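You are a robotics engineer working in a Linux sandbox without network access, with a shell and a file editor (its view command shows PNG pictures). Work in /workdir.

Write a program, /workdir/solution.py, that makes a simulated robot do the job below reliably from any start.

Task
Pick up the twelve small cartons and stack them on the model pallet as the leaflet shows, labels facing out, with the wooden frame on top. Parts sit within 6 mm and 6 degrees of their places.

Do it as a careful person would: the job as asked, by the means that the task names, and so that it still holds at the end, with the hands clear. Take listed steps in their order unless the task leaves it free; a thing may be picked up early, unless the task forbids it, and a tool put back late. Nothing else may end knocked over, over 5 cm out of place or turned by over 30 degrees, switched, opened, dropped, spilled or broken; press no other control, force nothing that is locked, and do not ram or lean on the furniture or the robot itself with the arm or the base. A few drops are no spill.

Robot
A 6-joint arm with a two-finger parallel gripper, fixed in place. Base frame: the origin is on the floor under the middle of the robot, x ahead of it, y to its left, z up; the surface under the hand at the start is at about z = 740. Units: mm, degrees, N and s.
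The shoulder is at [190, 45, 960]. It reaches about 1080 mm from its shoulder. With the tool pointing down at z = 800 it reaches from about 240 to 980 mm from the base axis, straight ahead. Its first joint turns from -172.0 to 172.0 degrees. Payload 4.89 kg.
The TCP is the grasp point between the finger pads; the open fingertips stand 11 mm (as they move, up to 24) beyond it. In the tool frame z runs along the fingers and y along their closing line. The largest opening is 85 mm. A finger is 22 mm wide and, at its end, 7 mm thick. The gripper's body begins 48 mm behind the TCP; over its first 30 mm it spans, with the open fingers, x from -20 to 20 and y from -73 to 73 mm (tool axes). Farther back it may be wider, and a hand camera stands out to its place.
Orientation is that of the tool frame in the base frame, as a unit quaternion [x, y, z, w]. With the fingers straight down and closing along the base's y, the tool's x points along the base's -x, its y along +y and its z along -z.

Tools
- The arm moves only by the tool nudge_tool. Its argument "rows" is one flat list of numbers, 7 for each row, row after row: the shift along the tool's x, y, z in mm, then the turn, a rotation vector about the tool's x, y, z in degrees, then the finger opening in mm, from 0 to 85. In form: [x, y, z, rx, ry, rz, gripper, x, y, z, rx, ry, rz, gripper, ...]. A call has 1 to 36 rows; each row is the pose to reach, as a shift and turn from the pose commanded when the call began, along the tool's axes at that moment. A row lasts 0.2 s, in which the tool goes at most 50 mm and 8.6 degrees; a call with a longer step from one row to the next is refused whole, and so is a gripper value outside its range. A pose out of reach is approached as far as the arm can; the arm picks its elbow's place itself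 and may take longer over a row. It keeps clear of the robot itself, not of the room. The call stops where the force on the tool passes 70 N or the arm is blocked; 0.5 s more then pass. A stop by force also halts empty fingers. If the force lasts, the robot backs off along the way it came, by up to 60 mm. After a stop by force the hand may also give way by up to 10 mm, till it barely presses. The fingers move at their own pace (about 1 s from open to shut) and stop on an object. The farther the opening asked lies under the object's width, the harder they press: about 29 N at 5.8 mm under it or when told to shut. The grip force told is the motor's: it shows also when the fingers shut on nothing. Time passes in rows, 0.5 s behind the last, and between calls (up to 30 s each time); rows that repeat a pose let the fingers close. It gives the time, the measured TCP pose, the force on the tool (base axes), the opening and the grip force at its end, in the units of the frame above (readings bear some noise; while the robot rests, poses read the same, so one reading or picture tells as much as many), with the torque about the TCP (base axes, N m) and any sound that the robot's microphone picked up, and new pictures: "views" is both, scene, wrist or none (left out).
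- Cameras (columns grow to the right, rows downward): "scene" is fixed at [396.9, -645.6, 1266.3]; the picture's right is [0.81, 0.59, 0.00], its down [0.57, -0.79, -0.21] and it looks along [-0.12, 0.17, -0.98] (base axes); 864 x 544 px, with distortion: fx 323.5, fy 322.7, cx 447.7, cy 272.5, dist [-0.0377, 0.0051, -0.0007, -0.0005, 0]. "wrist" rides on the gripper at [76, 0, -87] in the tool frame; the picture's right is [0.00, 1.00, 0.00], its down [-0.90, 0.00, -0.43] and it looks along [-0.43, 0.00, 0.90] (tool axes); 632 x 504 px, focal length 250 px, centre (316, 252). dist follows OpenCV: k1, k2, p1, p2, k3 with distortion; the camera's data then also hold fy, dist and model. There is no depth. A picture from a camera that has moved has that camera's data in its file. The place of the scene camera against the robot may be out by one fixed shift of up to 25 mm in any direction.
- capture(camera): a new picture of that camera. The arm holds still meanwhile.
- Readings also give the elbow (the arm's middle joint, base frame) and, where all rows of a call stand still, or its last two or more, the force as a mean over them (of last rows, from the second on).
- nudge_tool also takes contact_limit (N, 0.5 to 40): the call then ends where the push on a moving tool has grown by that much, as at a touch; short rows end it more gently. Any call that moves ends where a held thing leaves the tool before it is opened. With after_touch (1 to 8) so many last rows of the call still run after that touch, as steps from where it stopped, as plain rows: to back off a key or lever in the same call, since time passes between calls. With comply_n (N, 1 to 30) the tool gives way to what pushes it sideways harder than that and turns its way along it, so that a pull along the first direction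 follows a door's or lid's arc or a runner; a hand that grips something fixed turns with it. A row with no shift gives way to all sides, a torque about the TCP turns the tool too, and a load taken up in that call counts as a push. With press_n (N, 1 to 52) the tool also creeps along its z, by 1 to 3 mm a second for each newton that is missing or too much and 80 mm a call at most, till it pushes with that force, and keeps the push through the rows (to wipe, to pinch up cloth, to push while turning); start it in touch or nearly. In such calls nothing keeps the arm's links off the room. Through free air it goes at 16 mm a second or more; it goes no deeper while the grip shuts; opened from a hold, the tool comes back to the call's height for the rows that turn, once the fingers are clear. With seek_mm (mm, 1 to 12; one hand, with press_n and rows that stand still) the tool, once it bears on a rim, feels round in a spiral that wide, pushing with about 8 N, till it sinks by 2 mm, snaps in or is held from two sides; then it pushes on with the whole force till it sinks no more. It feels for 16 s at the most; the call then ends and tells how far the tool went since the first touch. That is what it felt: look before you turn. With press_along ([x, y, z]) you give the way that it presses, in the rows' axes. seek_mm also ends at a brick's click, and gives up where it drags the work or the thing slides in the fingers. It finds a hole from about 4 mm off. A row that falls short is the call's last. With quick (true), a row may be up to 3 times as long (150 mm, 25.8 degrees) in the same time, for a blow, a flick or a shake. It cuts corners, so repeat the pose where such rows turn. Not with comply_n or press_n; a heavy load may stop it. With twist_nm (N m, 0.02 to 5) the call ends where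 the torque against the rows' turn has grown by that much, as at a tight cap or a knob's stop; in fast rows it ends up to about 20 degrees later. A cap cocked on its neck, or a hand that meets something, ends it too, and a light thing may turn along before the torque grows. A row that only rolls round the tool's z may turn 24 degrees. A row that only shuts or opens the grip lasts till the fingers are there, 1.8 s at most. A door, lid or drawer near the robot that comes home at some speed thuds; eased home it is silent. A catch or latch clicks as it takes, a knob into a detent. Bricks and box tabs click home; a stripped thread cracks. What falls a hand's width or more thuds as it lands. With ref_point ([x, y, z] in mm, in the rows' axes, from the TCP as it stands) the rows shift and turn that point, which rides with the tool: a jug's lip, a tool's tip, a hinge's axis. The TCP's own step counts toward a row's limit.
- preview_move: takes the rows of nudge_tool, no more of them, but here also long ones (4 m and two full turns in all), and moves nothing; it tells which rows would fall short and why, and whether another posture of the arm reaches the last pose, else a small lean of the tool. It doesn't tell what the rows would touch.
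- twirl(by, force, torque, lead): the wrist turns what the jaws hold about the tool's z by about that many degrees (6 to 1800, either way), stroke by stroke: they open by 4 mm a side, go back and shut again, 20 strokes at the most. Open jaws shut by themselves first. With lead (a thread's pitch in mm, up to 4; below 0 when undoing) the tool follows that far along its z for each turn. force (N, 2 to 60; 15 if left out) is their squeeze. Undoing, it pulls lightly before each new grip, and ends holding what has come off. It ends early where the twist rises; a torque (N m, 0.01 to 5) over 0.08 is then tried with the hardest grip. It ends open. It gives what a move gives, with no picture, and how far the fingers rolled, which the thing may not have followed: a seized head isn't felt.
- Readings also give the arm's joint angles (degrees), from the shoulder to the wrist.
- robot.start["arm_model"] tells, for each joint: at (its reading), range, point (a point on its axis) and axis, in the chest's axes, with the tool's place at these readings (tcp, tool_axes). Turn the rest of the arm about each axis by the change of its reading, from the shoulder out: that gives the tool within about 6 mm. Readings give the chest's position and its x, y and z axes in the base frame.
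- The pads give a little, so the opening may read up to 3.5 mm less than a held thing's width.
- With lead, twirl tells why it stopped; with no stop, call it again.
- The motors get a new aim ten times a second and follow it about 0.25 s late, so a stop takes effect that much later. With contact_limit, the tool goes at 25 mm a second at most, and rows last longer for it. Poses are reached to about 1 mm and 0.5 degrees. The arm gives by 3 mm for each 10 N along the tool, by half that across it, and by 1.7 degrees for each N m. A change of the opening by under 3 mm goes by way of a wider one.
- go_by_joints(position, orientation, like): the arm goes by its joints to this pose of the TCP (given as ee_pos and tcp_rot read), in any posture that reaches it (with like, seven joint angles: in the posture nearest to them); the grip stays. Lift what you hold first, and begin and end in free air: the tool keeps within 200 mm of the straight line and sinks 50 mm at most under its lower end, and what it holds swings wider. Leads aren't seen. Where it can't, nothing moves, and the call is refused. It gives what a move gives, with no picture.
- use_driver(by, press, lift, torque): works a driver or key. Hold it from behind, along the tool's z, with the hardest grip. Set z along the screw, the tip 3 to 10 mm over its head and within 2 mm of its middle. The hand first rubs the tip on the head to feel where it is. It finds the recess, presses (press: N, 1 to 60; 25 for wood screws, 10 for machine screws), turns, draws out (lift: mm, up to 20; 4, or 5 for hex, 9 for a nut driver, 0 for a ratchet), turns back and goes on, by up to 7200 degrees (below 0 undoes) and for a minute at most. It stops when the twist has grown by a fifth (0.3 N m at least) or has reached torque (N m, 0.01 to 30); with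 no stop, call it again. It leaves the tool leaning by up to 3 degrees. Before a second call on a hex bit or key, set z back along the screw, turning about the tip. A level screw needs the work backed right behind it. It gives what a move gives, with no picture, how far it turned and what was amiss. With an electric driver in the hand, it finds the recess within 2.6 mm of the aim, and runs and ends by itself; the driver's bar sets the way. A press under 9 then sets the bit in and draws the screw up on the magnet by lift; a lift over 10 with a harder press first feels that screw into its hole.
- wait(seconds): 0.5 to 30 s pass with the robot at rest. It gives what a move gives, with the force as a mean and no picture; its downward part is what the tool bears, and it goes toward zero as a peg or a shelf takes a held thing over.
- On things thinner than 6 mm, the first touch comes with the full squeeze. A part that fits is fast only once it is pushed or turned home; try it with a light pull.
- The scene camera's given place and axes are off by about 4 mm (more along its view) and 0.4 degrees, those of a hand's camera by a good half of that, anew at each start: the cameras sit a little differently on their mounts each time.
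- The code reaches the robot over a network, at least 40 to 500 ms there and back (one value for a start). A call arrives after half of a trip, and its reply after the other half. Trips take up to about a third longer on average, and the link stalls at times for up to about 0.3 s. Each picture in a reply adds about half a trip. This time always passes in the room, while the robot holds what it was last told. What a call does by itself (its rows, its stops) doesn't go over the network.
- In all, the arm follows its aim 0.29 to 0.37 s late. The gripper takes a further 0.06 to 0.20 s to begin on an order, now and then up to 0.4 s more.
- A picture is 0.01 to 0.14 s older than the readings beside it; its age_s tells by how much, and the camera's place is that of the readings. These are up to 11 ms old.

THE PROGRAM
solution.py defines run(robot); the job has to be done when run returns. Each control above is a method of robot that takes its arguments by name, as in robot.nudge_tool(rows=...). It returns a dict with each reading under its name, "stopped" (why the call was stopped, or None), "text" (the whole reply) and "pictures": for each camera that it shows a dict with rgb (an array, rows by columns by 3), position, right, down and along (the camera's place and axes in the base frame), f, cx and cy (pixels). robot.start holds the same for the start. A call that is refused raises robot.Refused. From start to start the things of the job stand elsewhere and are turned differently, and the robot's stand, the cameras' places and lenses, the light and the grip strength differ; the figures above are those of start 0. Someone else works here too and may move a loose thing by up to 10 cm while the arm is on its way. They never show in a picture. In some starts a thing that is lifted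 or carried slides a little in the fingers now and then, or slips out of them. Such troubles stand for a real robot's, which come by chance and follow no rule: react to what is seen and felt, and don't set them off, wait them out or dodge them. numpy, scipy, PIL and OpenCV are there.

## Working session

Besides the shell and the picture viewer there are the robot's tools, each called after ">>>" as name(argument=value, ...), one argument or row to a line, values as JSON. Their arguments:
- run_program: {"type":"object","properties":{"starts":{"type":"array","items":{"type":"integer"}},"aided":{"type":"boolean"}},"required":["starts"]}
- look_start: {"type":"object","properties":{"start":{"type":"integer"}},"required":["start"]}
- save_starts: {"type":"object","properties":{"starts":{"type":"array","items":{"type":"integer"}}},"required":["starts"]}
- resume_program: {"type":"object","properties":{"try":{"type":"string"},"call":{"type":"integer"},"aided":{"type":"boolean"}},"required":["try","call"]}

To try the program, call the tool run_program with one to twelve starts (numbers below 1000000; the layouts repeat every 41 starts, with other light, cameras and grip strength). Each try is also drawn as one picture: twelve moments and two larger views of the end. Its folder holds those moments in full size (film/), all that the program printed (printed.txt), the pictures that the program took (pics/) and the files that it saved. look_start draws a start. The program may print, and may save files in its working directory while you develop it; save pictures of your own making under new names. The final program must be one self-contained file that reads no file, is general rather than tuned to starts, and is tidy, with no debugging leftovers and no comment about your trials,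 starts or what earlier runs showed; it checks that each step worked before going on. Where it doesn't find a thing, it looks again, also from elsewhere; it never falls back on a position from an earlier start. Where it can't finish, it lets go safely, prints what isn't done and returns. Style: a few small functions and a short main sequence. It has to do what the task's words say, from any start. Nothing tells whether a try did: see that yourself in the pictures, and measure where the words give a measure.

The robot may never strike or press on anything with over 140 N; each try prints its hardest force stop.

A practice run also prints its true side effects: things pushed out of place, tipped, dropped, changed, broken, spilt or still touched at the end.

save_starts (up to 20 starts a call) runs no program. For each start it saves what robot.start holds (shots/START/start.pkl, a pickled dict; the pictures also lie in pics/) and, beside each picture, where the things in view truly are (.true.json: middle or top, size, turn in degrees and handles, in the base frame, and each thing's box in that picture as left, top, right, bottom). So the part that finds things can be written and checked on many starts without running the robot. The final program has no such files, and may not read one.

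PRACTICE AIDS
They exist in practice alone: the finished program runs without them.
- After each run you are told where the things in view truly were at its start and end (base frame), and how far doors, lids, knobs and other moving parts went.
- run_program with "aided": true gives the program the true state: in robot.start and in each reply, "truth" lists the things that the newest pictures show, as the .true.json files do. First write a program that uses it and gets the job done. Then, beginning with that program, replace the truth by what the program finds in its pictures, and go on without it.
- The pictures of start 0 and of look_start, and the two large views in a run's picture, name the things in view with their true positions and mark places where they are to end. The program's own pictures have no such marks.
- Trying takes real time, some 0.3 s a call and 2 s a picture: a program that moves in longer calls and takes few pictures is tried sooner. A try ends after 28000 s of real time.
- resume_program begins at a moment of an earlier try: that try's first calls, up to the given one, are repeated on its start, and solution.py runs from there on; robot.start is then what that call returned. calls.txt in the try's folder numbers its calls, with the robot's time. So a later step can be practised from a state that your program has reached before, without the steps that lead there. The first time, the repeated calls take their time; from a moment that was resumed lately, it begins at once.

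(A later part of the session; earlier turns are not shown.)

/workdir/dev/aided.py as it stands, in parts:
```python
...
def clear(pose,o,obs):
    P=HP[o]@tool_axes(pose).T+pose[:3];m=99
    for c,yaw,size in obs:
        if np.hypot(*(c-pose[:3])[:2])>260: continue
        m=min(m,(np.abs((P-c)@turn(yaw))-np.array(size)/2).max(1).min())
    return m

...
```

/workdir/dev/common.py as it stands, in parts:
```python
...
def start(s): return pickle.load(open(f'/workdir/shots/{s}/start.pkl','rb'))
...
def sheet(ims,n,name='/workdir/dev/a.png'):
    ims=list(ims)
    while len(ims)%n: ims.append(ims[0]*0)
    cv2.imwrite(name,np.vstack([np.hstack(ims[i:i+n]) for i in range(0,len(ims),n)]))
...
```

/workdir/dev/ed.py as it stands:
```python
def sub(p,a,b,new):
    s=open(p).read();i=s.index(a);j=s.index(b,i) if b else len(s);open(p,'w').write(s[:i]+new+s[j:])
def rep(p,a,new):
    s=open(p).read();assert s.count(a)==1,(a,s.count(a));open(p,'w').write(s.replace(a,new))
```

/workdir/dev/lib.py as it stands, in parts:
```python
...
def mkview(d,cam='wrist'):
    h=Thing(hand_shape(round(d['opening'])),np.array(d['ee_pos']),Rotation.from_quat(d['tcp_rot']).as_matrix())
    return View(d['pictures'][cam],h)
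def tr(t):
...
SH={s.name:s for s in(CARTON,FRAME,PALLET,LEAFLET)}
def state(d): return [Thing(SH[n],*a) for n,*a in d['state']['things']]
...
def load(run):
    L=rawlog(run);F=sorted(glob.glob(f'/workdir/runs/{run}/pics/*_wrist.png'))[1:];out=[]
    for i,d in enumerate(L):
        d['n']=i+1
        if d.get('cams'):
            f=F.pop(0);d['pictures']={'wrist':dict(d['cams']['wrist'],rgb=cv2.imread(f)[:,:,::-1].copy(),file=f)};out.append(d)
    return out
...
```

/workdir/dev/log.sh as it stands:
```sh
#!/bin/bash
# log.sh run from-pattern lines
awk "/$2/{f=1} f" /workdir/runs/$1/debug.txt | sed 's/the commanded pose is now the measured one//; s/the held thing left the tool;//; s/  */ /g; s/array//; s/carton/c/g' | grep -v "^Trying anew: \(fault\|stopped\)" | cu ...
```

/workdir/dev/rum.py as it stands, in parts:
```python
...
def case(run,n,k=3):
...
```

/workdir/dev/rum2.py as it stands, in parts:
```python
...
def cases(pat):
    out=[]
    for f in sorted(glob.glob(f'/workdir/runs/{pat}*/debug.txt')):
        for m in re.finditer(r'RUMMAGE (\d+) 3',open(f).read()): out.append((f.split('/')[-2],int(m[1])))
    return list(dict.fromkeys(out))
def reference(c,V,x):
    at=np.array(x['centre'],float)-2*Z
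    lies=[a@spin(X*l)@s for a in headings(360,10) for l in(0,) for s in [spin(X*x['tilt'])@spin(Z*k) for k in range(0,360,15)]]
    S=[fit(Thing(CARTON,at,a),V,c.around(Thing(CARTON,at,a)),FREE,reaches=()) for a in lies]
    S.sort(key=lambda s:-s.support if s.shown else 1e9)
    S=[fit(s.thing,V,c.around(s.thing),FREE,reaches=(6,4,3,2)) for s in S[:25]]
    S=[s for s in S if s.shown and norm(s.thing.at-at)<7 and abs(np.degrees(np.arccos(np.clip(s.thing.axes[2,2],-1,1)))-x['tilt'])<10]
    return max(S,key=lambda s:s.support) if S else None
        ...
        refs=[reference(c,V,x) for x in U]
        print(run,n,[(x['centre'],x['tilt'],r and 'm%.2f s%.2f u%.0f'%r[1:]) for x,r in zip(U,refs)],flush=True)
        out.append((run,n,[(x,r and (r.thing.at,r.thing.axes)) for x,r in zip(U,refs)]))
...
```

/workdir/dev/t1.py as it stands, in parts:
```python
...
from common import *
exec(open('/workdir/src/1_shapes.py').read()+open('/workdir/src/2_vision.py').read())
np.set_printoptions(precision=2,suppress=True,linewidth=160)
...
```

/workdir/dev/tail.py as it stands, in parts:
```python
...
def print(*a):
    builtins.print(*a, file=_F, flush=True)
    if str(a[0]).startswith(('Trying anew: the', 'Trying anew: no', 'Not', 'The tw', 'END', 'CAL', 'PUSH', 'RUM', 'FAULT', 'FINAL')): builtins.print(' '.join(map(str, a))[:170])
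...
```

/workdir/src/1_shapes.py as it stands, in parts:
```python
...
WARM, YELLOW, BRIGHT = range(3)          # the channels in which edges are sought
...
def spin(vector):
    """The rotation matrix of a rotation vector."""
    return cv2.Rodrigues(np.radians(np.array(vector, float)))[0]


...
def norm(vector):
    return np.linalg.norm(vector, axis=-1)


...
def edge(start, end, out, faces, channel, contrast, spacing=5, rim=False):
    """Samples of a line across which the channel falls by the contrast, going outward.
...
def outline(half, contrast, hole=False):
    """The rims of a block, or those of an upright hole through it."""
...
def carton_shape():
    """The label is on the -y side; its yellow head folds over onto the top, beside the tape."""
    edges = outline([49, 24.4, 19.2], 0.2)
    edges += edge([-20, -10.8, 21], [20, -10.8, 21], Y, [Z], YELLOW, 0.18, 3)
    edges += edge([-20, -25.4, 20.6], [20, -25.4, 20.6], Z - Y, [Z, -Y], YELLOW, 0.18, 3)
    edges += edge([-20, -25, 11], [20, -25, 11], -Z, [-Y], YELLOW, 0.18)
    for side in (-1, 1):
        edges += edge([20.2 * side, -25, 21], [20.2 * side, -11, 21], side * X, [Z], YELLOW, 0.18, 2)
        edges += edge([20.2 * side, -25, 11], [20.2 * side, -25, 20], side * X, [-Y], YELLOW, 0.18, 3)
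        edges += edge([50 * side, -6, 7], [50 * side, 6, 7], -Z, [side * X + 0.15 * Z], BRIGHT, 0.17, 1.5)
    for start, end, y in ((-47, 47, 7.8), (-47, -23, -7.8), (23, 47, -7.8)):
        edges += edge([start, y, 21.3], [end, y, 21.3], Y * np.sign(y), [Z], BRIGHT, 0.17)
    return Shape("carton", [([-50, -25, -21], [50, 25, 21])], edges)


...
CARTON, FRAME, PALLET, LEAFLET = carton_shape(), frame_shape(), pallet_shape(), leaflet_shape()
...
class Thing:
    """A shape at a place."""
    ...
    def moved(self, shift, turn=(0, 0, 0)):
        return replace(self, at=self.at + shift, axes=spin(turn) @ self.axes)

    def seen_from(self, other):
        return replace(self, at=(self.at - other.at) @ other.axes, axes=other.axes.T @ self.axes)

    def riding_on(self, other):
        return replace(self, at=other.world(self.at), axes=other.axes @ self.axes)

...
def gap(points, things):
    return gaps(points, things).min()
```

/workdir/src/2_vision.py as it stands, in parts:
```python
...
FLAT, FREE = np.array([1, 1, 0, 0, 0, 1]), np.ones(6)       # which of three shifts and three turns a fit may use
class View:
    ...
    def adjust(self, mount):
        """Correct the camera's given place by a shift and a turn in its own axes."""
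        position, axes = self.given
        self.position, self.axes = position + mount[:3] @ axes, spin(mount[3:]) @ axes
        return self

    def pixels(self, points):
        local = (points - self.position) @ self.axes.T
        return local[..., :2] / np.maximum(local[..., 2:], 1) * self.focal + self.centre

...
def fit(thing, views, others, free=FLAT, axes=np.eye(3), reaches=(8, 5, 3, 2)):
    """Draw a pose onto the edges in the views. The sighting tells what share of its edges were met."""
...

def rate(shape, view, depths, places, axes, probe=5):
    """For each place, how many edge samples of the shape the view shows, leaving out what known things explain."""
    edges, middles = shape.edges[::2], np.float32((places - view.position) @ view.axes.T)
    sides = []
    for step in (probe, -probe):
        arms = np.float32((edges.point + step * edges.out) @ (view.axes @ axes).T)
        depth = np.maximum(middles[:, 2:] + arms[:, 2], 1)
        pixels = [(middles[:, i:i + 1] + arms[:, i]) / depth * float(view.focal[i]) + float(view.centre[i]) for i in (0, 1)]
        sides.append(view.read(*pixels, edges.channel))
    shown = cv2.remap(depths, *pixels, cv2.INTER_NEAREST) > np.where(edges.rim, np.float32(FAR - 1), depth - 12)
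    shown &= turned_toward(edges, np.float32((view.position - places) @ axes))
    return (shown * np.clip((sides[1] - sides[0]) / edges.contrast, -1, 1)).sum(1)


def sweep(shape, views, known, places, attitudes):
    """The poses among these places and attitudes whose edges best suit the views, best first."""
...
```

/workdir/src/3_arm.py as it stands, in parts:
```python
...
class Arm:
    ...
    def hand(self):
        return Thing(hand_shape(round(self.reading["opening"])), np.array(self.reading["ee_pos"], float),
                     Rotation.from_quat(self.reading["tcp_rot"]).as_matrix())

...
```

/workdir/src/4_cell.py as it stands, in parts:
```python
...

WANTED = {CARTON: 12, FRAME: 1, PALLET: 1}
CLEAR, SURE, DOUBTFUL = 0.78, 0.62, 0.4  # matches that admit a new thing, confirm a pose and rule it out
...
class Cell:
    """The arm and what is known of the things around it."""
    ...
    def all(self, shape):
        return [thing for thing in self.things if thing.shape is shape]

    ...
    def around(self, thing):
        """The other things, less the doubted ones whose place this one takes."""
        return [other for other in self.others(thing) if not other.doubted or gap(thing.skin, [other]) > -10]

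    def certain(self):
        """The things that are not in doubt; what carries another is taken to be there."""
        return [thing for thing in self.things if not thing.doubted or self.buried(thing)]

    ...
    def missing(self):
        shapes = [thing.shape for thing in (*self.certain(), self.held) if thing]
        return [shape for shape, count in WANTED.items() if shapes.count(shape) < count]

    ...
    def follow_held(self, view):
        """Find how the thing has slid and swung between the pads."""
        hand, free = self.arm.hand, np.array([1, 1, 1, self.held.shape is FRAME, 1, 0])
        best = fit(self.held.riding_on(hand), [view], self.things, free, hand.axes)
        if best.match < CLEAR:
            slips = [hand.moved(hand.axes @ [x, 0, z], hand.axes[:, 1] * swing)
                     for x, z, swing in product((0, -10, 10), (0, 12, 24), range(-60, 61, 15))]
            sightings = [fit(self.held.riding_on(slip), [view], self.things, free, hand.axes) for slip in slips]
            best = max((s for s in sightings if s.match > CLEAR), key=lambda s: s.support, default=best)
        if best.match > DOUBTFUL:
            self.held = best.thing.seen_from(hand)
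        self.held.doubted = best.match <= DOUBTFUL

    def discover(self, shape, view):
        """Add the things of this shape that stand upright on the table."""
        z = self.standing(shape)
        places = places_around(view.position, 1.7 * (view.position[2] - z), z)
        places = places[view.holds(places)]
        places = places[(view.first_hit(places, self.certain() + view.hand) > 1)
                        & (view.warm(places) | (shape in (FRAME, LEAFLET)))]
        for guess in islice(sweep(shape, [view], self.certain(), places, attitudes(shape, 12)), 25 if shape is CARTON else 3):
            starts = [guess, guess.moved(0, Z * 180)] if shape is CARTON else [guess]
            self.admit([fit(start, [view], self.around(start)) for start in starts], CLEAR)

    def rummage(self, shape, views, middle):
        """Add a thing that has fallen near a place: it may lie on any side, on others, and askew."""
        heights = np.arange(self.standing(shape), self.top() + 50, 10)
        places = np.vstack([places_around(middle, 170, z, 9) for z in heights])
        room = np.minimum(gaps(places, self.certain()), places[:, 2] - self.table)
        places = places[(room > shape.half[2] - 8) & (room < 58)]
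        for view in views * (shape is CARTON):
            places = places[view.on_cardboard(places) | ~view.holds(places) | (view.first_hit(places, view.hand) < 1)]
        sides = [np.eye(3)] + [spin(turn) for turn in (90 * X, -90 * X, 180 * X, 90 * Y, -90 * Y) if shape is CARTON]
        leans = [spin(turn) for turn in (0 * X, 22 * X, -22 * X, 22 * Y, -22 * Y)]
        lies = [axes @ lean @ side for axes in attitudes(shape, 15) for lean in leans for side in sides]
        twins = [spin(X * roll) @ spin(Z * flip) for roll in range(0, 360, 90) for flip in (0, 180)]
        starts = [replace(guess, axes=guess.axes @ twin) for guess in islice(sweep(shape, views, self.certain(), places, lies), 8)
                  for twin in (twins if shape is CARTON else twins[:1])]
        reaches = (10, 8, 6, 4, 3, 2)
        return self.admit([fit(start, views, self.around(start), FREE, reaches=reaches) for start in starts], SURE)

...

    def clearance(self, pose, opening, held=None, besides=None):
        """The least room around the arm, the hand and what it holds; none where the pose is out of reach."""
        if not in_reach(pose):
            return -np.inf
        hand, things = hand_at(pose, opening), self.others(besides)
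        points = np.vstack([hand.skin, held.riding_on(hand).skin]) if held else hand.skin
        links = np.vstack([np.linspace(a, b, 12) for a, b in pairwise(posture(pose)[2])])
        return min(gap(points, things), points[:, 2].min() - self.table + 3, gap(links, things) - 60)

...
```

```bash
cd /workdir/dev; python -c "
from lib import *
d=start(0)
for j in d['arm_model']['joints'] if isinstance(d['arm_model'],dict) and 'joints' in d['arm_model'] else [d['arm_model']]: print(j)
"; cd ..; dev/log.sh 015_start13 'FAULT 99' 22;  dev/log.sh 015_start13 'FAULT 310' 14; dev/log.sh 015_start12 'FAULT 181' 30
```

```text
{'at': [-70.77, 0.83, 0.0, 96.97, 97.8, 90.0, -70.77], 'range': [[-170.0, 170.0], [-95.0, 112.0], [0.0, 0.0], [2.0, 164.0], [-66.0, 273.0], [-170.0, 170.0], [-175.0, 175.0]], 'point': [[60.0, 0.0, 0.0], [190.3, 45.5, 0.0], [190.3, 45.5, 0.0], [68.6, -3.5, 425.0], [196.6, -370.2, 371.8], [316.5, -328.4, 371.8], [349.4, -422.8, 271.8]], 'axis': [[0.0, 0.0, 1.0], [0.9442, 0.3294, 0.0], [0.0, 0.0, 0.0], [0.9442, 0.3294, 0.0], [-0.9442, -0.3294, 0.0], [-0.3294, 0.9442, 0.0], [0.0, 0.0, -1.0]], 'slides': [False, False, False, False, False, False, False], 'tcp': [349.4, -422.8, 129.7], 'tool_axes': [[-1.0, 0.0, 0.0], [0.0, 1.0, 0.0], [0.0, 0.0, -1.0]]}
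FAULT 99 4 r 100
RUMMAGE 109 3 16s (([ 712.5, -401.1, 758.3]), [-0.02, -0.08, -1.0], 'err [ 3.5 -0.1 -6.7] -179.4 tilt 90/175')
PICK 111 246.3 c [ 707.4 -382.6 767.7 285.5 45. ] 62.449978948553095 [ 6.9 -0. 20.2] err [ 3.5 -0.1 -6.7] -179.4 tilt 90/175
 held 117 [ 5.8 1.5 16.7] 0.5 err [ 9.9 10.1 -16.5] 74.3 tilt 92/90 
 put 120 False
 held 122 [0.6 1.4 2.7] 2.3 err [ -1.2 14.9 -18. ] 63.3 tilt 92/88 
 put 125 False
 held 128 [0. 0. 0.] 0.0 err [ -9.6 -11.7 -18.3] 138.9 tilt 92/90 DOUBT
 put 131 False
 held 134 [ 1.5 -0.7 7.7] 6.1 err [-18.3 -17.4 -18.1] -178.1 tilt 91/174 
 put 134 False
Trying anew: no place is free
RUMMAGE 145 3 12s
RUMMAGE 152 3 12s
RUMMAGE 159 3 11s (([ 759.8, -321.7, 764. ]), [-0.01, 1.0, -0.05], 'err [-0.2 0.3 -1. ] -0.6 tilt 90/93')
PICK 161 411.0 c [ 766.5 -315.1 773.2 221. 45. ] 62.09450221017753 [ 0. 0. 13.] err [-0.5 0.9 -1. ] -1.9 tilt 90/93
 held 167 [0. 0. 0.] 0.0 err [ 0. -0.9 0.2] 123.2 tilt 89/90 DOUBT
 put 172 True seen off [-2. 0.9 0. ] 0.7 grain 1.0 place err [ 1.2 -1.3 -1.1] -180.0 tilt 90/90
 look 174 LOST ?[ 740.2 -333.4 788.9] 
 look 178 LOST back[ 740.2 -333.4 788.9] 
 look 184 LOST ?[ 740.2 -333.4 788.9] 
 look 188 LOST back[ 740.2 -333.4 788.9] 
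FAULT 310 9 r 58
 look 315 LOST ?[ 551.6 -338.1 828.9] 
RUMMAGE 320 3 25s (([ 523.2, -330.4, 870.7]), [0.01, 0.03, 1.0], 'err [ 0.2 -0.4 -1.3] -0.4 tilt 0/2')
PICK 322 815.3 c [ 523.4 -330.5 883.7 226.6 0. ] 69.32780347806444 [ 0. 0. 13.] err [ 0.4 -0.5 -1.3] -0.4 tilt 0/2
 held 328 [-2. 0.7 2.1] 1.4 err [ 0.3 1.3 -3.3] 0.1 tilt 1/1 
 put 331 False
 held 333 [-0. -0.9 6. ] 0.1 err [ 0.7 -1.2 -3.5] 0.1 tilt 2/1 
 put 338 True seen off [-2. 0.8 0. ] 0.2 grain 0.9 place err [ 1.2 -0.9 -1.1] 0.0 tilt 0/0
PICK 340 853.1 c [ 452. -803.1 772.9 202. 0. ] 68.0 [20. 0. 13.] err [-0.6 -0.6 -1.1] 0.0 tilt 0/0
Trying anew: the fingers met something on their way down
PICK 346 865.3 c [ 131.6 -577.6 772.9 74.4 0. ] 68.0 [20. -0. 13.] err [ 0. -0.3 -1.1] 0.4 tilt 0/0
 held 352 [-1.4 -0.6 2. ] 0.6 err [-1.7 -0.9 -3.1] -0.3 tilt 0/1 
 put 357 True seen off [1.2 0.9 0. ] 0.2 grain 0.8 place err [-1.4 -0.7 -1.1] 0.0 tilt 0/0
 look 359 LOST ?[ 433.4 -810.6 759.9] NEW c[ 491. -865.9 759.9] err [-1. 0.1 -1.1] -0.2 tilt 0/0 
FAULT 181 5 r 66
RUMMAGE 191 3 13s
RUMMAGE 198 3 14s (([ 692.6, -409.9, 755.7]), [-0.03, 0.97, -0.24], 'err [ 3.6 -8.9 -5.3] -179.0 tilt 180/104')
PICK 201 509.4 c [ 693.3 -409.6 765.2 22.6 45. ] 69.88633120990792 [-7.3 0.1 6.1] err [ 3.6 -8.9 -5.3] -179.0 tilt 180/104
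Trying anew: the fingers met something on their way down
PICK 207 524.7 c [ 711.7 -401.8 765.7 22.6 45. ] 69.88633120990792 [-21.8 0.2 -7.6] err [ 3.6 -7.9 -5.3] -179.0 tilt 180/104
 held 215 [-5.6 6. 20.3] 61.3 err [12. 20.9 -8.8] -8.1 tilt 88/90 
 put 215 False
 held 217 [-0.3 0.3 2.5] 2.2 err [ 7.2 17.1 -21.2] 179.8 tilt 118/90 
 look 221 LOST ?[ 579.2 -571.9 763.1] 
 put 221 True seen off [0. 0. 0.] 0.0 grain inf place err [-35.8 -18.9 2.1] -180.0 tilt 180/90
RUMMAGE 228 3 48s (([ 613.7, -552.9, 760.7]), [-0.0, -0.01, -1.0], 'err [-1.3 0.1 -0.3] 0.3 tilt 180/180')
PICK 231 606.1 c [ 608.2 -559.2 769.9 45.5 45. ] 68.26226304027868 [ 0. 0. 13.] err [-0.3 0.3 -0.3] 0.5 tilt 180/180
 held 237 [-0.1 -0.1 2.4] 4.3 err [-1.5 -0.8 -1.8] -19.9 tilt 90/95 
 put 242 True seen off [-2.5 -1.6 0. ] 0.4 grain 1.1 place err [ 1.2 1.1 -1.9] 1.0 tilt 90/90
PICK 244 637.2 c [ 570.8 -579.4 797.3 44.7 45. ] 68.0 [ 0. -0. 13.] err [-0.7 0.1 -1.9] 0.7 tilt 90/90
 held 251 [18.7 -0.7 19.6] 27.4 err [ 1.8 0.8 -25. ] 0.5 tilt 2/27 
 put 251 False
 held 254 [-4.1 0.2 4.2] 6.6 err [ 15.9 0.8 -14.9] 0.5 tilt 61/84 
 look 259 LOST ?[ 715.7 -413.6 788.1] 
 put 259 True seen off [0. 0. 0.] 0.0 grain inf place err [38.7 1.4 -1.9] -1.0 tilt 90/90
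RUMMAGE 266 3 14s
RUMMAGE 273 3 16s (([ 676. , -414.7, 788.9]), [1.0, -0.0, 0.0], 'err [-1. 0.3 -1.1] 48.6 tilt 90/90')
PICK 276 750.3 c [ 666.9 -415.2 808.1 -0.1 45. ] 68.19547194296513 [-7.1 0. 20. ] err [-1. -0.2 -1.1] 48.1 tilt 90/90
 held 283 [ 2.9 1.5 -1.4] 1.2 err [-2.7 -0.3 0.4] -0.0 tilt 1/1 
 put 286 False
 held 288 [ 2.8 -0. 2.6] 1.7 err [-2.5 -0.4 1. ] 0.1 tilt 3/2 
 put 293 True seen off [2.4 0.5 0. ] 0.1 grain 1.1 place err [-2.5 0.6 -1.9] -0.0 tilt 0/0
PICK 295 794.7 c [ 433.8 -730.2 772.1 216.1 0. ] 68.0 [ 0. 0. 13.] err [-1.2 -0.2 -1.9] 0.1 tilt 0/0
 held 301 [-0.1 -0.1 0.2] 1.0 err [-0.7 0.7 -2.4] 0.2 tilt 0/1 
```

```bash
cd /workdir/dev; cat > rum6.py <<'E'
from rum2 import *
ims=[]
for run,n in [('015_start13',109),('015_start12',198),('015_start12',228),('015_start14',93),('015_start11',208),('015_start15',316)]:
    c,D,V,m,U=case(run,n);x=min(U,key=lambda x:norm(x['centre']-m));r=reference(c,V,x)
    print(run,n,x['centre'],x['tilt'],r and (r.thing.at,r.thing.axes[2],r[1:]))
    if r:
        twins = [spin(X * roll) @ spin(Z * flip) for roll in range(0, 360, 90) for flip in (0, 180)]
        for tw in twins:
            s=fit(replace(r.thing,axes=r.thing.axes@tw),V,c.around(r.thing),FREE,reaches=(10,8,6,4,3,2));print('    ',s.thing.at-r.thing.at,s.thing.axes[2],'m%.2f s%.2f u%.0f'%s[1:])
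    for d,v in zip(D,V):
        u=v.pixels(np.array(x['centre'],float));ims.append(cv2.resize(cv2.getRectSubPix(d['pictures']['wrist']['rgb'][:,:,::-1].copy(),(130,130),tuple(map(float,u))),(260,260),interpolation=cv2.INTER_CUBIC))
sheet(ims,6)
E
python rum6.py
```

```text
015_start13 109 [709.0, -401.0, 765.0] 90 (array([ 708.09, -401.18,  763.5 ]), array([ 0.  ,  1.  , -0.07]), (np.float32(0.9865539), np.float64(1.0), np.float32(132.43332)))
     [-0.04  0.03 -0.02] [-0.01  1.   -0.07] m0.99 s1.00 u132
     [-0.04  0.03 -0.02] [ 0.01 -1.   -0.07] m0.31 s1.00 u-30
     [ 4.44  0.02 -5.22] [ 0.02  0.09 -1.  ] m0.31 s1.00 u-30
     [ 4.44  0.02 -5.22] [-0.02 -0.09 -1.  ] m0.79 s1.00 u50
     [ 0.57  0.12 -0.13] [-0.   -1.    0.04] m0.27 s1.00 u-108
     [0.34 0.11 0.06] [0.   1.   0.05] m0.25 s1.00 u-137
     [-1.87 -0.29  0.31] [-0.11 -0.25  0.96] m0.18 s1.00 u-300
     [4.04 0.87 2.29] [ 0.02 -0.13  0.99] m0.21 s1.00 u-257
015_start12 198 [689.0, -401.0, 761.0] 180 (array([ 688.51, -400.97,  759.74]), array([-0.03,  0.04, -1.  ]), (np.float32(0.44008976), np.float64(1.0), np.float32(96.72128)))
     [-0.    0.02  0.02] [-0.03  0.04 -1.  ] m0.44 s1.00 u97
     [-0.    0.02  0.02] [ 0.03 -0.04 -1.  ] m0.40 s1.00 u71
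     [-0.26 -1.28  1.77] [ 0.1  -0.99 -0.11] m0.25 s0.95 u-100
     [-0.28 -1.22  1.87] [-0.1   0.99 -0.11] m0.34 s0.91 u9
     [ 1.06  1.08 -1.83] [0.04 0.41 0.91] m0.19 s1.00 u-278
     [ 1.08 -0.8  -2.96] [-0.01  0.37  0.93] m0.22 s1.00 u-241
     [-0.27 -0.35  4.09] [0.16 0.98 0.1 ] m0.30 s0.94 u-28
     [-0.28 -0.36  4.11] [-0.16 -0.98  0.1 ] m0.26 s0.94 u-86
015_start12 228 [615.0, -553.0, 761.0] 180 (array([ 613.74, -552.92,  760.66]), array([-0.  , -0.01, -1.  ]), (np.float32(0.9791595), np.float64(1.0), np.float32(129.37204)))
     [-0.   -0.    0.01] [-0.   -0.01 -1.  ] m0.98 s1.00 u129
     [-0.   -0.    0.01] [ 0.    0.01 -1.  ] m0.45 s1.00 u103
     [-0.41  0.43 -0.3 ] [-0.01 -0.95 -0.31] m0.28 s1.00 u-71
     [-0.41  0.43 -0.3 ] [ 0.01  0.95 -0.31] m0.89 s1.00 u91
     [-0.16  1.03 -2.95] [0.1  0.41 0.91] m0.21 s1.00 u-257
     [ 2.12 -0.69 -1.1 ] [-0.18  0.3   0.94] m0.21 s1.00 u-257
     [-0.26  0.49 -0.62] [-0.02  0.96  0.28] m0.27 s1.00 u-94
     [-0.03  0.27 -0.23] [ 0.02 -0.96  0.29] m0.26 s1.00 u-106
015_start14 93 [617.0, -314.0, 794.0] 113 (array([ 618.15, -314.96,  791.83]), array([-0.91, -0.01, -0.41]), (np.float32(0.94065106), np.float64(1.0), np.float32(87.86714)))
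     [ 0. -0.  0.] [-0.91 -0.01 -0.41] m0.94 s1.00 u88
     [ 0. -0.  0.] [ 0.91  0.01 -0.41] m0.38 s1.00 u36
     [-1.82 -2.47  3.47] [-0.94 -0.33 -0.07] m0.21 s0.98 u-121
     [-1.82 -2.48  3.48] [ 0.94  0.33 -0.07] m0.36 s0.96 u15
     [-1.78  3.41 -0.85] [-0.91  0.13  0.39] m0.16 s0.94 u-304
     [ 4.13  1.27 -1.16] [0.91 0.09 0.4 ] m0.19 s0.98 u-236
     [-1.91 -2.27  3.16] [-0.94  0.32  0.06] m0.28 s0.97 u-42
     [-1.91 -2.27  3.16] [ 0.94 -0.32  0.06] m0.23 s0.97 u-100
015_start11 208 [409.0, -516.0, 792.0] 94 (array([ 407.53, -518.97,  788.75]), array([ 1.  , -0.01,  0.01]), (np.float32(0.8913617), np.float64(0.9333333333333333), np.float32(59.856415)))
     [ 1.7  -3.64 -0.02] [ 0.99 -0.09  0.05] m0.88 s0.93 u55
     [ 1.7  -3.64 -0.02] [-0.99  0.09  0.05] m0.39 s0.93 u29
     [-2.03  2.82 -2.44] [1.   0.09 0.04] m0.37 s0.93 u16
     [-2.03  2.82 -2.44] [-1.   -0.09  0.04] m0.32 s0.94 u-10
     [ 3.92 -1.06 -1.11] [0.99 0.1  0.04] m0.23 s0.90 u-66
     [ 5.92 -3.01  1.9 ] [-0.99 -0.11  0.06] m0.18 s0.87 u-99
     [-2.14  2.91 -2.44] [ 1.   -0.09 -0.04] m0.28 s0.94 u-37
     [-2.14  2.91 -2.44] [-1.    0.09 -0.04] m0.36 s0.93 u15
015_start15 316 [394.0, -493.0, 767.0] 94 (array([ 393.61, -492.97,  764.48]), array([0.01, 1.  , 0.06]), (np.float32(0.9832404), np.float64(0.9782608695652174), np.float32(69.329666)))
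     [ 0.1  -0.2  -0.34] [0.   1.   0.07] m0.98 s0.96 u68
     [ 0.11 -0.08  0.71] [ 0.   -1.    0.05] m0.48 s0.97 u16
     [3.02 2.27 3.93] [ 0.01  0.   -1.  ] m0.73 s1.00 u61
     [3.01 2.31 3.97] [-0.01 -0.   -1.  ] m0.99 s1.00 u65
     [ 0.1  -0.2  -0.34] [ 0.   -1.   -0.07] m0.25 s0.97 u-68
     [ 0.23 -0.1  -0.24] [ 0.    1.   -0.07] m0.75 s0.97 u64
     [-0.66 -0.76  5.72] [-0.01 -0.31  0.95] m0.37 s1.00 u-131
     [3.16 2.38 4.93] [ 0.02 -0.05  1.  ] m0.21 s1.00 u-193
```

View /workdir/dev/a.png

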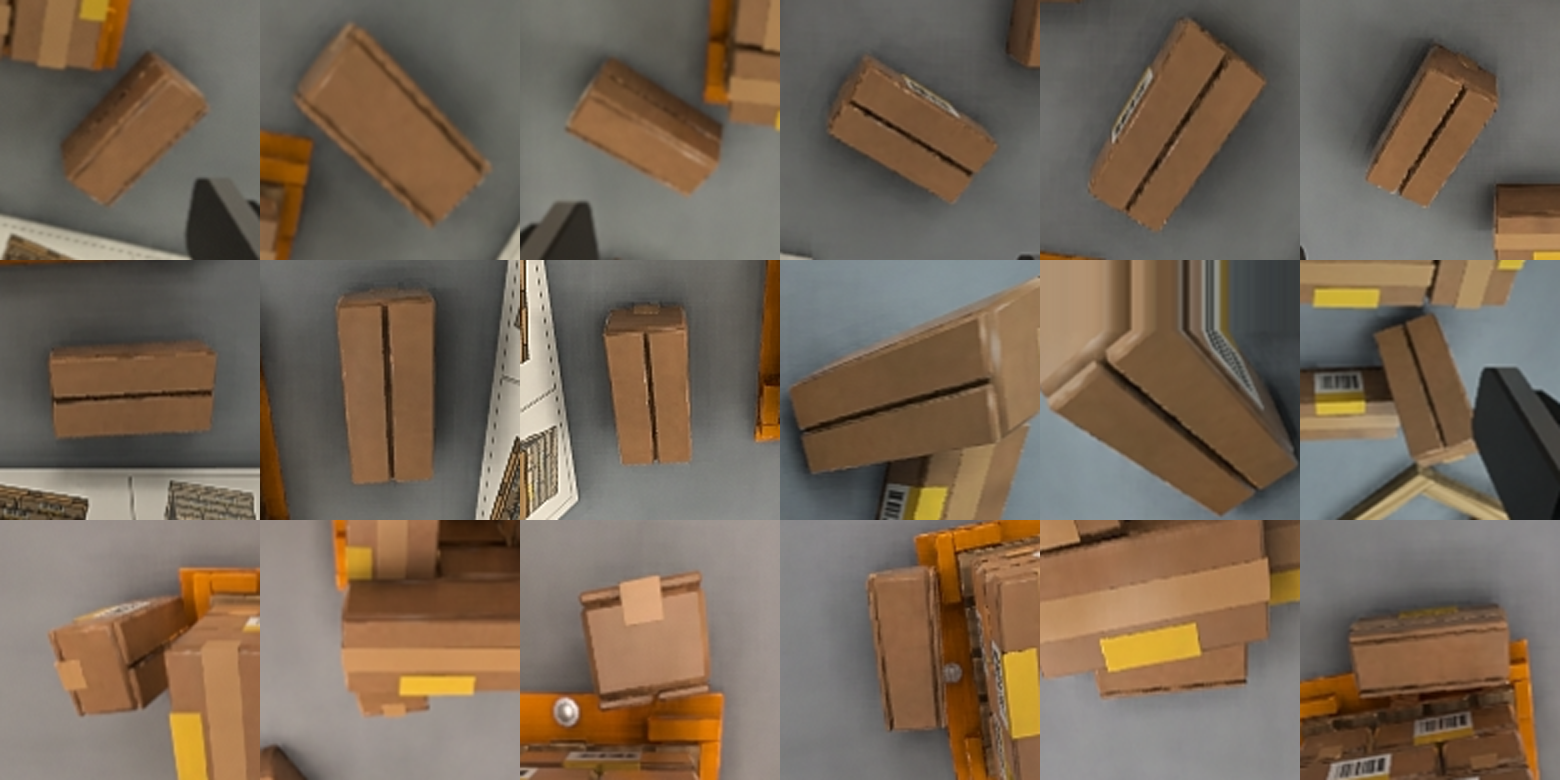

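```bash
cd /workdir; cat > /tmp/e5.py <<'E'
from ed import *
p='src/1_shapes.py'
rep(p,'''    """The label is on the -y side; its yellow head folds over onto the top, beside the tape."""''','''    """The label is on the -y side; its yellow head folds onto the top, beside the tape. The bottom has a dark seam."""''')
rep(p,'''    for start, end, y in ((-47''','''        edges += edge([-45, 1.5 * side, -21], [45, 1.5 * side, -21], -side * Y, [-Z], BRIGHT, 0.4)
    for start, end, y in ((-47''')
E
PYTHONPATH=dev python /tmp/e5.py; cd dev; cat > t12.py <<'E'
from lib import *
for run in sys.argv[1:]:
  out=[]
  for d in load(run):
    st=d['state']
    if not st['held']: continue
    v=mkview(d).adjust(st['mount']);h=v.hand[0];T=state(d);H=Thing(SH[st['held'][0]],*st['held'][1:]).riding_on(h)
    s=fit(H,[v],T,np.array([1,1,1,H.shape is FRAME,1,0]),h.axes)
    x=min([x for x in d['truth'] if x['name'] in('small carton','top frame')],key=lambda x:norm(x['centre']-H.at))
    e0,e1=norm(H.at-x['centre']+2*Z),norm(s.thing.at-x['centre']+2*Z)
    if H.shape is CARTON and x['tilt']<10 and s.match>.8 and e1<3.5: out.append('%.0f'%s.support)
    else: print(run,d['n'],H.shape.name,'tilt',x['tilt'],'err %.0f>%.0f'%(e0,e1),'m%.2f s%.2f u%.0f'%s[1:])
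  print(run,*out)
E
python t12.py 015_start{7,11,12,13,14,15} 014_start{1,5,10}
```

```text
015_start7 181 carton tilt 10 err 13>6 m0.32 s0.45 u-12
015_start7 183 carton tilt 9 err 13>5 m0.35 s0.45 u-13
015_start7 185 carton tilt 10 err 13>5 m0.34 s0.47 u-16
015_start7 188 carton tilt 10 err 13>3 m0.42 s0.40 u-19
015_start7 216 carton tilt 4 err 2>2 m0.77 s0.88 u60
015_start7 229 carton tilt 0 err 3>2 m0.76 s0.83 u53
015_start7 419 carton tilt 1 err 1>2 m0.75 s0.86 u52
015_start7 465 frame tilt 1 err 2>1 m0.96 s0.54 u44
015_start7 67 78 69 68 74 58 78 72 89 75
015_start11 217 carton tilt 7 err 8>7 m0.00 s0.00 u0
015_start11 219 carton tilt 26 err 7>13 m0.64 s0.48 u1
015_start11 222 carton tilt 91 err 2>5 m0.91 s0.70 u18
015_start11 252 carton tilt 1 err 2>4 m0.94 s0.78 u31
015_start11 321 frame tilt 0 err 1>1 m0.97 s0.62 u39
015_start11 60 71 67 74 72 70 84 72 78 67 69 68 75
015_start12 75 carton tilt 18 err 2>8 m0.75 s0.84 u24
015_start12 80 carton tilt 13 err 8>6 m0.85 s0.91 u58
015_start12 85 carton tilt 13 err 5>5 m0.85 s0.91 u59
015_start12 90 carton tilt 13 err 6>6 m0.74 s0.85 u45
015_start12 162 carton tilt 13 err 5>5 m0.73 s0.92 u37
015_start12 215 carton tilt 88 err 6>6 m0.00 s0.00 u0
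015_start12 217 carton tilt 118 err 24>27 m1.00 s0.37 u17
015_start12 237 carton tilt 90 err 2>3 m0.97 s0.79 u50
015_start12 251 carton tilt 2 err 4>4 m0.41 s0.76 u19
015_start12 254 carton tilt 61 err 20>21 m0.82 s0.67 u12
015_start12 283 carton tilt 1 err 4>4 m0.95 s0.83 u33
015_start12 288 carton tilt 3 err 7>3 m0.41 s0.78 u22
015_start12 403 frame tilt 1 err 6>1 m0.95 s0.55 u43
015_start12 408 frame tilt 3 err 6>1 m0.95 s0.55 u41
015_start12 65 79 79 78 81 78 71 81 78 79 84 82 50
015_start13 26 carton tilt 0 err 1>2 m0.77 s0.82 u48
015_start13 117 carton tilt 92 err 7>15 m0.12 s0.78 u-61
015_start13 122 carton tilt 92 err 19>22 m0.17 s0.71 u-54
015_start13 128 carton tilt 92 err 22>17 m0.12 s0.83 u-62
015_start13 134 carton tilt 91 err 22>30 m0.18 s0.78 u-52
015_start13 167 carton tilt 89 err 2>2 m0.00 s0.00 u0
015_start13 389 frame tilt 1 err 7>1 m0.97 s0.53 u45
015_start13 69 69 69 89 73 58 54 45 64 62 75 72
015_start14 101 carton tilt 8 err 13>12 m0.30 s0.70 u-12
015_start14 432 carton tilt 1 err 23>29 m0.29 s0.65 u-46
015_start14 434 carton tilt 28 err 8>3 m0.22 s0.88 u-54
015_start14 682 carton tilt 90 err 4>4 m0.00 s0.00 u0
015_start14 695 carton tilt 2 err 4>4 m0.00 s0.00 u0
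015_start14 78 82 79 58 81 78 66 76 83 80 78
015_start15 159 carton tilt 0 err 1>2 m0.76 s0.88 u57
015_start15 284 carton tilt 89 err 3>4 m0.92 s0.91 u24
015_start15 68 71 73 79 79 69 73 67 76 65
014_start1 272 frame tilt 0 err 1>1 m0.99 s0.49 u35
014_start1 70 75 74 64 71 72 61 71 46 68 67 73
014_start5 139 carton tilt 1 err 1>1 m0.00 s0.00 u0
014_start5 258 carton tilt 2 err 2>2 m0.00 s0.00 u0
014_start5 311 frame tilt 0 err 1>1 m0.90 s0.52 u31
014_start5 78 72 78 73 76 71 66 65 69 64 77
014_start10 265 carton tilt 0 err 1>2 m0.76 s0.86 u59
014_start10 278 carton tilt 1 err 1>2 m0.77 s0.81 u55
014_start10 475 carton tilt 91 err 2>3 m1.00 s0.69 u35
014_start10 495 carton tilt 1 err 3>5 m0.90 s0.83 u19
014_start10 528 frame tilt 1 err 1>1 m0.97 s0.49 u35
014_start10 75 76 72 70 68 85 54 79 44 51 68 16 15 75
```

```bash
cd /workdir; cat > /tmp/e6.py <<'E'
from ed import *
p='src/4_cell.py'
sub(p,'            sightings = [fit(self.held','    def discover','''            other = strongest(fit(self.held.riding_on(slip), [view], self.things, free, hand.axes) for slip in slips)
            best = other if other.support > max(best.support, 10) + 15 else best
        if best.support > 10:
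            self.held = best.thing.seen_from(hand)
        self.held.doubted = best.support <= 10

''')
sub(p,'            starts = [guess, guess.moved','    def rummage','''            starts = [guess, guess.moved(0, Z * 180)] if shape is CARTON else [guess]
            sighting = strongest(fit(start, [view], self.around(start)) for start in starts)
            if sighting.match > CLEAR and sighting.shown > 0.6:
                self.admit(sighting.thing)

''')
sub(p,'        twins = [spin(X * roll)','    def clearance','''        guesses = islice(sweep(shape, views, self.certain(), places, lies), 6)
        sightings = [self.best_twin(self.best_twin(guess, views).thing, views) for guess in guesses]
        sightings.sort(key=lambda sighting: -sighting.support)
        return any(self.admit(sighting.thing) for sighting in sightings if sighting.support > 45)

    def best_twin(self, thing, views):
        """The best fit among the poses that share nearly the same outline."""
        turns = product(range(0, 360, 90), (0, 180)) if thing.shape is CARTON else [(0, 0)]
        twins = [replace(thing, axes=thing.axes @ spin(X * roll) @ spin(Z * flip)) for roll, flip in turns]
        return strongest(fit(twin, views, self.around(twin), FREE, reaches=(10, 8, 6, 4, 3, 2)) for twin in twins)

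    def admit(self, thing):
        """Add a thing if it stands in no other's place."""
        wanted = thing.shape is CARTON or all(other.doubted for other in self.all(thing.shape))
        if wanted and gap(thing.skin, self.certain()) > -10:
            self.things = self.around(thing) + [thing]
        return thing in self.things

''')
rep(p,'WANTED = {CARTON: 12, FRAME: 1, PALLET: 1}','WANTED = {PALLET: 1, FRAME: 1, CARTON: 12}')
p='src/2_vision.py'
rep(p,'def rate(','''def strongest(sightings):
    return max(sightings, key=lambda sighting: sighting.support)


def rate(''')
E
PYTHONPATH=dev python /tmp/e6.py; cd dev; cat > rum7.py <<'E'
from rum2 import *
S=[]
_bt=Cell.best_twin
def bt(s,t,v):
    r=_bt(s,t,v);S.append(r);return r
Cell.best_twin=bt
seen={};C=[]
for run,n in cases(sys.argv[2]):
    if run=='015_start14' and n>400: continue
    C.append((run,n))
for run,n in C[int(sys.argv[1])::2]:
    c,D,V,m,U=case(run,n)
    if not c.missing(): continue
    key=(run,tuple(tuple(u['centre']) for u in U),tuple((m[:2]/40).round()))
    if key in seen: continue
    seen[key]=1;t0=time.time();S.clear();sh=c.missing()[0];K=c.certain()
    ok=c.rummage(sh,V,m);o=[]
    for s in sorted(S[1::2],key=lambda s:-s.support)[:3]:
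        x=min([x for d in D for x in d['truth']],key=lambda x:norm(x['centre']-s.thing.at));e=norm(x['centre']-s.thing.at-2*Z);dt=np.degrees(np.arccos(np.clip(s.thing.axes[2,2],-1,1)))-x['tilt']
        o.append('%s%su%.0f m%.2f s%.1f'%('T' if e<6 and abs(dt)<10 else 'F','' if gap(s.thing.skin,K)>-10 else 'x',s.support,s.match,s.shown))
    print(run[:3],run[9:],n,sh.name[0],'%.0fs'%(time.time()-t0),int(ok),'near',[x['tilt'] for x in U if norm((x['centre']-m)[:2])<170],' | '.join(o),flush=True)
E
export OMP_NUM_THREADS=1; timeout 570 python rum7.py 0 015 > o1.txt 2>&1 & timeout 570 python rum7.py 1 015 > o2.txt 2>&1; wait; cat o1.txt o2.txt
```

```text
015 11 116 c 26s 1 near [90] Txu203 m0.99 s0.9 | Tu118 m0.88 s0.9 | Txu49 m0.69 s0.9
015 11 243 c 36s 1 near [90] Txu230 m0.98 s1.0 | Txu229 m0.98 s1.0 | Tu106 m0.74 s1.0
015 12 154 c 30s 1 near [18] Tu304 m0.99 s1.0 | Tu302 m0.99 s1.0 | Tu302 m0.99 s1.0
015 12 198 c 25s 1 near [180] Tu162 m0.44 s1.0 | Tu152 m0.43 s1.0 | Fu-8 m0.60 s0.8
015 12 266 c 15s 1 near [90] Tu70 m0.43 s1.0 | Tu7 m0.34 s1.0 | Fu-7 m0.58 s0.9
015 13 109 c 25s 0 near [90] Tu32 m0.46 s1.0 | Fxu16 m0.76 s0.7 | Tu9 m0.34 s1.0
015 13 152 c 22s 1 near [90] Tu69 m0.41 s1.0 | Tu66 m0.41 s1.0 | Tu66 m0.41 s1.0
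015 13 231 c 29s 1 near [34] Tu213 m0.95 s1.0 | Tu213 m0.95 s1.0 | Tu213 m0.95 s1.0
015 14 93 c 23s 0 near [] Fu45 m0.71 s0.9 | Fu-35 m0.27 s0.7 | Fu-45 m0.47 s0.9
015 14 247 f 10s 1 near [0, 0, 0, 0, 0] Tu155 m0.98 s0.9 | Tu149 m0.99 s1.0 | Tu149 m0.99 s1.0
015 14 261 f 4s 0 near [] 
015 14 275 f 9s 0 near [0, 0, 0, 0, 0] Txu63 m0.98 s0.8 | Txu63 m0.98 s0.8 | Txu63 m0.98 s0.8
015 14 324 f 12s 0 near [0, 0, 0, 0, 0, 0, 0] Txu105 m0.98 s0.8 | Txu105 m0.98 s0.8 | Txu105 m0.98 s0.8
015 14 338 f 9s 0 near [0, 0, 0, 0, 0, 0, 0] Txu37 m1.00 s0.5 | Txu36 m0.97 s0.4 | Txu25 m1.00 s0.4
015 14 388 f 11s 0 near [0, 0, 0, 0, 0, 0] Txu83 m0.91 s0.7 | Txu83 m0.91 s0.7 | Txu83 m0.91 s0.7
015 15 49 c 35s 1 near [95] Txu147 m0.97 s1.0 | Tu80 m0.99 s1.0 | Tu80 m0.99 s1.0
015 15 183 c 25s 1 near [6] Tu262 m0.98 s1.0 | Tu262 m0.98 s1.0 | Tu262 m0.98 s1.0
015 15 241 c 28s 1 near [95, 5] Tu264 m0.98 s1.0 | Tu254 m1.00 s1.0 | Tu254 m1.00 s1.0
015 15 273 c 25s 1 near [94, 90] Txu203 m1.00 s1.0 | Tu112 m0.63 s1.0 | Fxu8 m0.69 s0.9
015 15 316 c 24s 1 near [94] Txu195 m1.00 s1.0 | Tu68 m0.98 s1.0 | Fxu0 m0.00 s0.0
015 11 208 c 28s 0 near [94] Txu198 m0.98 s0.9 | Fxu0 m0.00 s0.0 | Fxu-1 m0.40 s0.6
015 12 67 c 39s 1 near [18] Tu255 m0.91 s1.0 | Tu255 m0.91 s1.0 | Tu255 m0.91 s1.0
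015 12 191 c 25s 0 near [] Txu203 m0.99 s0.9 | Txu203 m0.99 s0.9 | Txu203 m0.99 s0.9
015 12 228 c 31s 1 near [180] Tu236 m0.98 s1.0 | Tu236 m0.98 s1.0 | Tu236 m0.98 s1.0
015 12 273 c 23s 1 near [90] Tu208 m0.93 s1.0 | Tu208 m0.93 s1.0 | Tu208 m0.93 s1.0
015 13 145 c 21s 1 near [90] Txu178 m0.96 s1.0 | Txu178 m0.96 s1.0 | Tu84 m0.43 s1.0
015 13 159 c 22s 0 near [90] Fu-12 m0.61 s0.6 | Fxu-13 m0.48 s0.7 | Fxu-17 m0.51 s0.5
015 13 320 c 36s 1 near [0, 0] Tu243 m0.99 s1.0 | Tu243 m0.99 s1.0 | Tu243 m0.99 s1.0
015 14 166 c 32s 1 near [0, 0, 0] Tu259 m1.00 s1.0 | Tu259 m1.00 s1.0 | Fu-6 m0.35 s1.0
015 14 254 f 8s 0 near [0, 0, 0] Txu60 m1.00 s0.8 | Txu60 m1.00 s0.8 | Txu47 m0.96 s0.6
015 14 268 f 4s 0 near [] Fu-515 m0.11 s0.8
015 14 282 f 9s 0 near [0, 0, 0, 0, 0] Fxu34 m0.97 s0.4
015 14 331 f 11s 0 near [0, 0, 0, 0, 0, 0, 0] Txu79 m0.97 s0.7 | Txu79 m0.97 s0.7 | Txu79 m0.97 s0.7
015 14 381 f 11s 0 near [0, 0, 0, 0, 0] Txu69 m0.94 s0.8 | Txu69 m0.94 s0.8 | Txu69 m0.94 s0.8
015 14 395 f 11s 0 near [0, 0, 0, 0, 0, 0] Txu88 m0.99 s0.8 | Txu88 m0.99 s0.8 | Txu88 m0.99 s0.8
015 15 83 c 26s 1 near [6] Tu236 m0.96 s1.0 | Tu236 m0.96 s1.0 | Tu236 m0.96 s1.0
015 15 225 c 27s 1 near [95, 6] Tu254 m0.99 s1.0 | Tu254 m0.99 s1.0 | Tu254 m0.99 s1.0
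015 15 257 c 26s 1 near [95, 5] Tu268 m1.00 s1.0 | Tu268 m1.00 s1.0 | Tu268 m1.00 s1.0
015 15 309 c 11s 0 near [] Fu-56 m0.30 s0.4 | Fu-71 m0.36 s0.6 | Fu-90 m0.28 s1.0
```

```bash
cd /workdir; sed -i 's/-side \* Y, \[-Z\], BRIGHT, 0.4)/-side * Y, [-0.42 * Z], BRIGHT, 0.4)/' src/1_shapes.py; sed -i 's/places, lies), 6)/places, lies), 8)/' src/4_cell.py; cd dev; sed -i "s/    if run=='015_start14' and n>400: continue/    if (run[9:],n) not in [('13',109),('13',159),('13',152),('13',145),('12',266),('12',198),('11',208),('14',93),('11',243),('15',273),('15',316),('15',49)]: continue/; s/\[:3\]:/[:4]:/" rum7.py; export OMP_NUM_THREADS=1; timeout 570 python rum7.py 0 015 > o1.txt 2>&1 & timeout 570 python rum7.py 1 015 > o2.txt 2>&1; wait; cat o1.txt o2.txt
```

```text
015 11 208 c 29s 0 near [94] Txu198 m0.98 s0.9 | Txu198 m0.98 s0.9 | Txu138 m0.87 s0.8 | Fxu5 m0.68 s0.8
015 12 198 c 20s 1 near [180] Tu162 m0.44 s1.0 | Fu51 m0.79 s0.8 | Fxu0 m0.00 s0.0 | Fu-8 m0.60 s0.8
015 13 109 c 21s 1 near [90] Tu103 m0.92 s1.0 | Tu103 m0.92 s1.0 | Tu69 m0.41 s1.0 | Tu64 m0.40 s1.0
015 13 152 c 23s 1 near [90] Tu69 m0.41 s1.0 | Tu66 m0.41 s1.0 | Tu66 m0.41 s1.0 | Tu66 m0.41 s1.0
015 14 93 c 22s 0 near [] Txu180 m0.94 s1.0 | Fxu0 m0.00 s0.0 | Fu-8 m0.61 s0.7 | Fu-35 m0.27 s0.7
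015 15 273 c 30s 1 near [90] Txu203 m1.00 s1.0 | Tu168 m0.86 s1.0 | Tu140 m0.91 s1.0 | Tu140 m0.91 s1.0
015 11 243 c 27s 1 near [90] Txu230 m0.98 s1.0 | Txu229 m0.98 s1.0 | Tu106 m0.74 s1.0 | Fxu-25 m0.40 s0.5
015 12 266 c 15s 1 near [90] Tu70 m0.43 s1.0 | Tu23 m0.73 s0.8 | Tu7 m0.34 s1.0 | Fxu2 m0.70 s0.4
015 13 145 c 17s 1 near [90] Txu178 m0.96 s1.0 | Txu178 m0.96 s1.0 | Tu84 m0.43 s1.0 | Tu84 m0.43 s1.0
015 13 159 c 21s 1 near [90] Txu173 m0.91 s1.0 | Tu127 m0.98 s1.0 | Tu127 m0.98 s1.0 | Fu8 m0.55 s0.9
015 15 49 c 39s 1 near [95] Txu147 m0.97 s1.0 | Tu80 m0.99 s1.0 | Tu80 m0.99 s1.0 | Fxu0 m0.00 s0.0
015 15 316 c 28s 1 near [94] Txu195 m1.00 s1.0 | Txu180 m0.99 s0.8 | Tu68 m0.98 s1.0 | Fu62 m0.88 s1.0
```

```bash
cd /workdir; sed -i 's/np.float32(FAR - 1), depth - 12)/np.float32(FAR - 1), depth + 15)/' src/2_vision.py; cd dev; export OMP_NUM_THREADS=1; timeout 570 python rum7.py 0 015 > o1.txt 2>&1 & timeout 570 python rum7.py 1 015 > o2.txt 2>&1; wait; cat o1.txt o2.txt
```

```text
015 11 208 c 28s 0 near [94] Txu198 m0.98 s0.9 | Txu198 m0.98 s0.9 | Txu195 m0.99 s1.0 | Txu138 m0.87 s0.8
015 12 198 c 18s 1 near [180] Tu162 m0.44 s1.0 | Fu51 m0.79 s0.8 | Fxu0 m0.00 s0.0 | Fu-8 m0.60 s0.8
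015 13 109 c 25s 1 near [90] Txu148 m0.89 s0.9 | Txu148 m0.89 s0.9 | Tu103 m0.92 s1.0 | Tu103 m0.92 s1.0
015 13 152 c 19s 1 near [90] Txu181 m0.95 s0.9 | Tu69 m0.41 s1.0 | Tu66 m0.41 s1.0 | Tu66 m0.41 s1.0
015 14 93 c 22s 0 near [] Txu163 m0.92 s0.9 | Fxu0 m0.00 s0.0 | Fu-8 m0.61 s0.7 | Fxu-22 m0.32 s1.0
015 15 273 c 32s 1 near [90] Tu168 m0.86 s1.0 | Tu140 m0.91 s1.0 | Tu140 m0.91 s1.0 | Tu140 m0.91 s1.0
015 11 243 c 24s 1 near [90] Txu230 m0.98 s1.0 | Txu229 m0.98 s1.0 | Tu106 m0.74 s1.0 | Fu-59 m0.27 s1.0
015 12 266 c 18s 1 near [90] Txu164 m0.90 s1.0 | Tu70 m0.43 s1.0 | Tu23 m0.73 s0.8 | Tu7 m0.34 s1.0
015 13 145 c 20s 1 near [90] Txu178 m0.96 s1.0 | Txu178 m0.96 s1.0 | Tu84 m0.43 s1.0 | Tu84 m0.43 s1.0
015 13 159 c 19s 1 near [90] Txu176 m0.92 s1.0 | Tu127 m0.98 s1.0 | Tu127 m0.98 s1.0 | Fu8 m0.55 s0.9
015 15 49 c 37s 1 near [95] Txu147 m0.97 s1.0 | Tu80 m0.99 s1.0 | Tu80 m0.99 s1.0 | Fxu0 m0.00 s0.0
015 15 316 c 28s 1 near [94] Txu180 m0.99 s0.8 | Tu68 m0.98 s1.0 | Fu62 m0.88 s1.0 | Fu32 m0.78 s0.8
```

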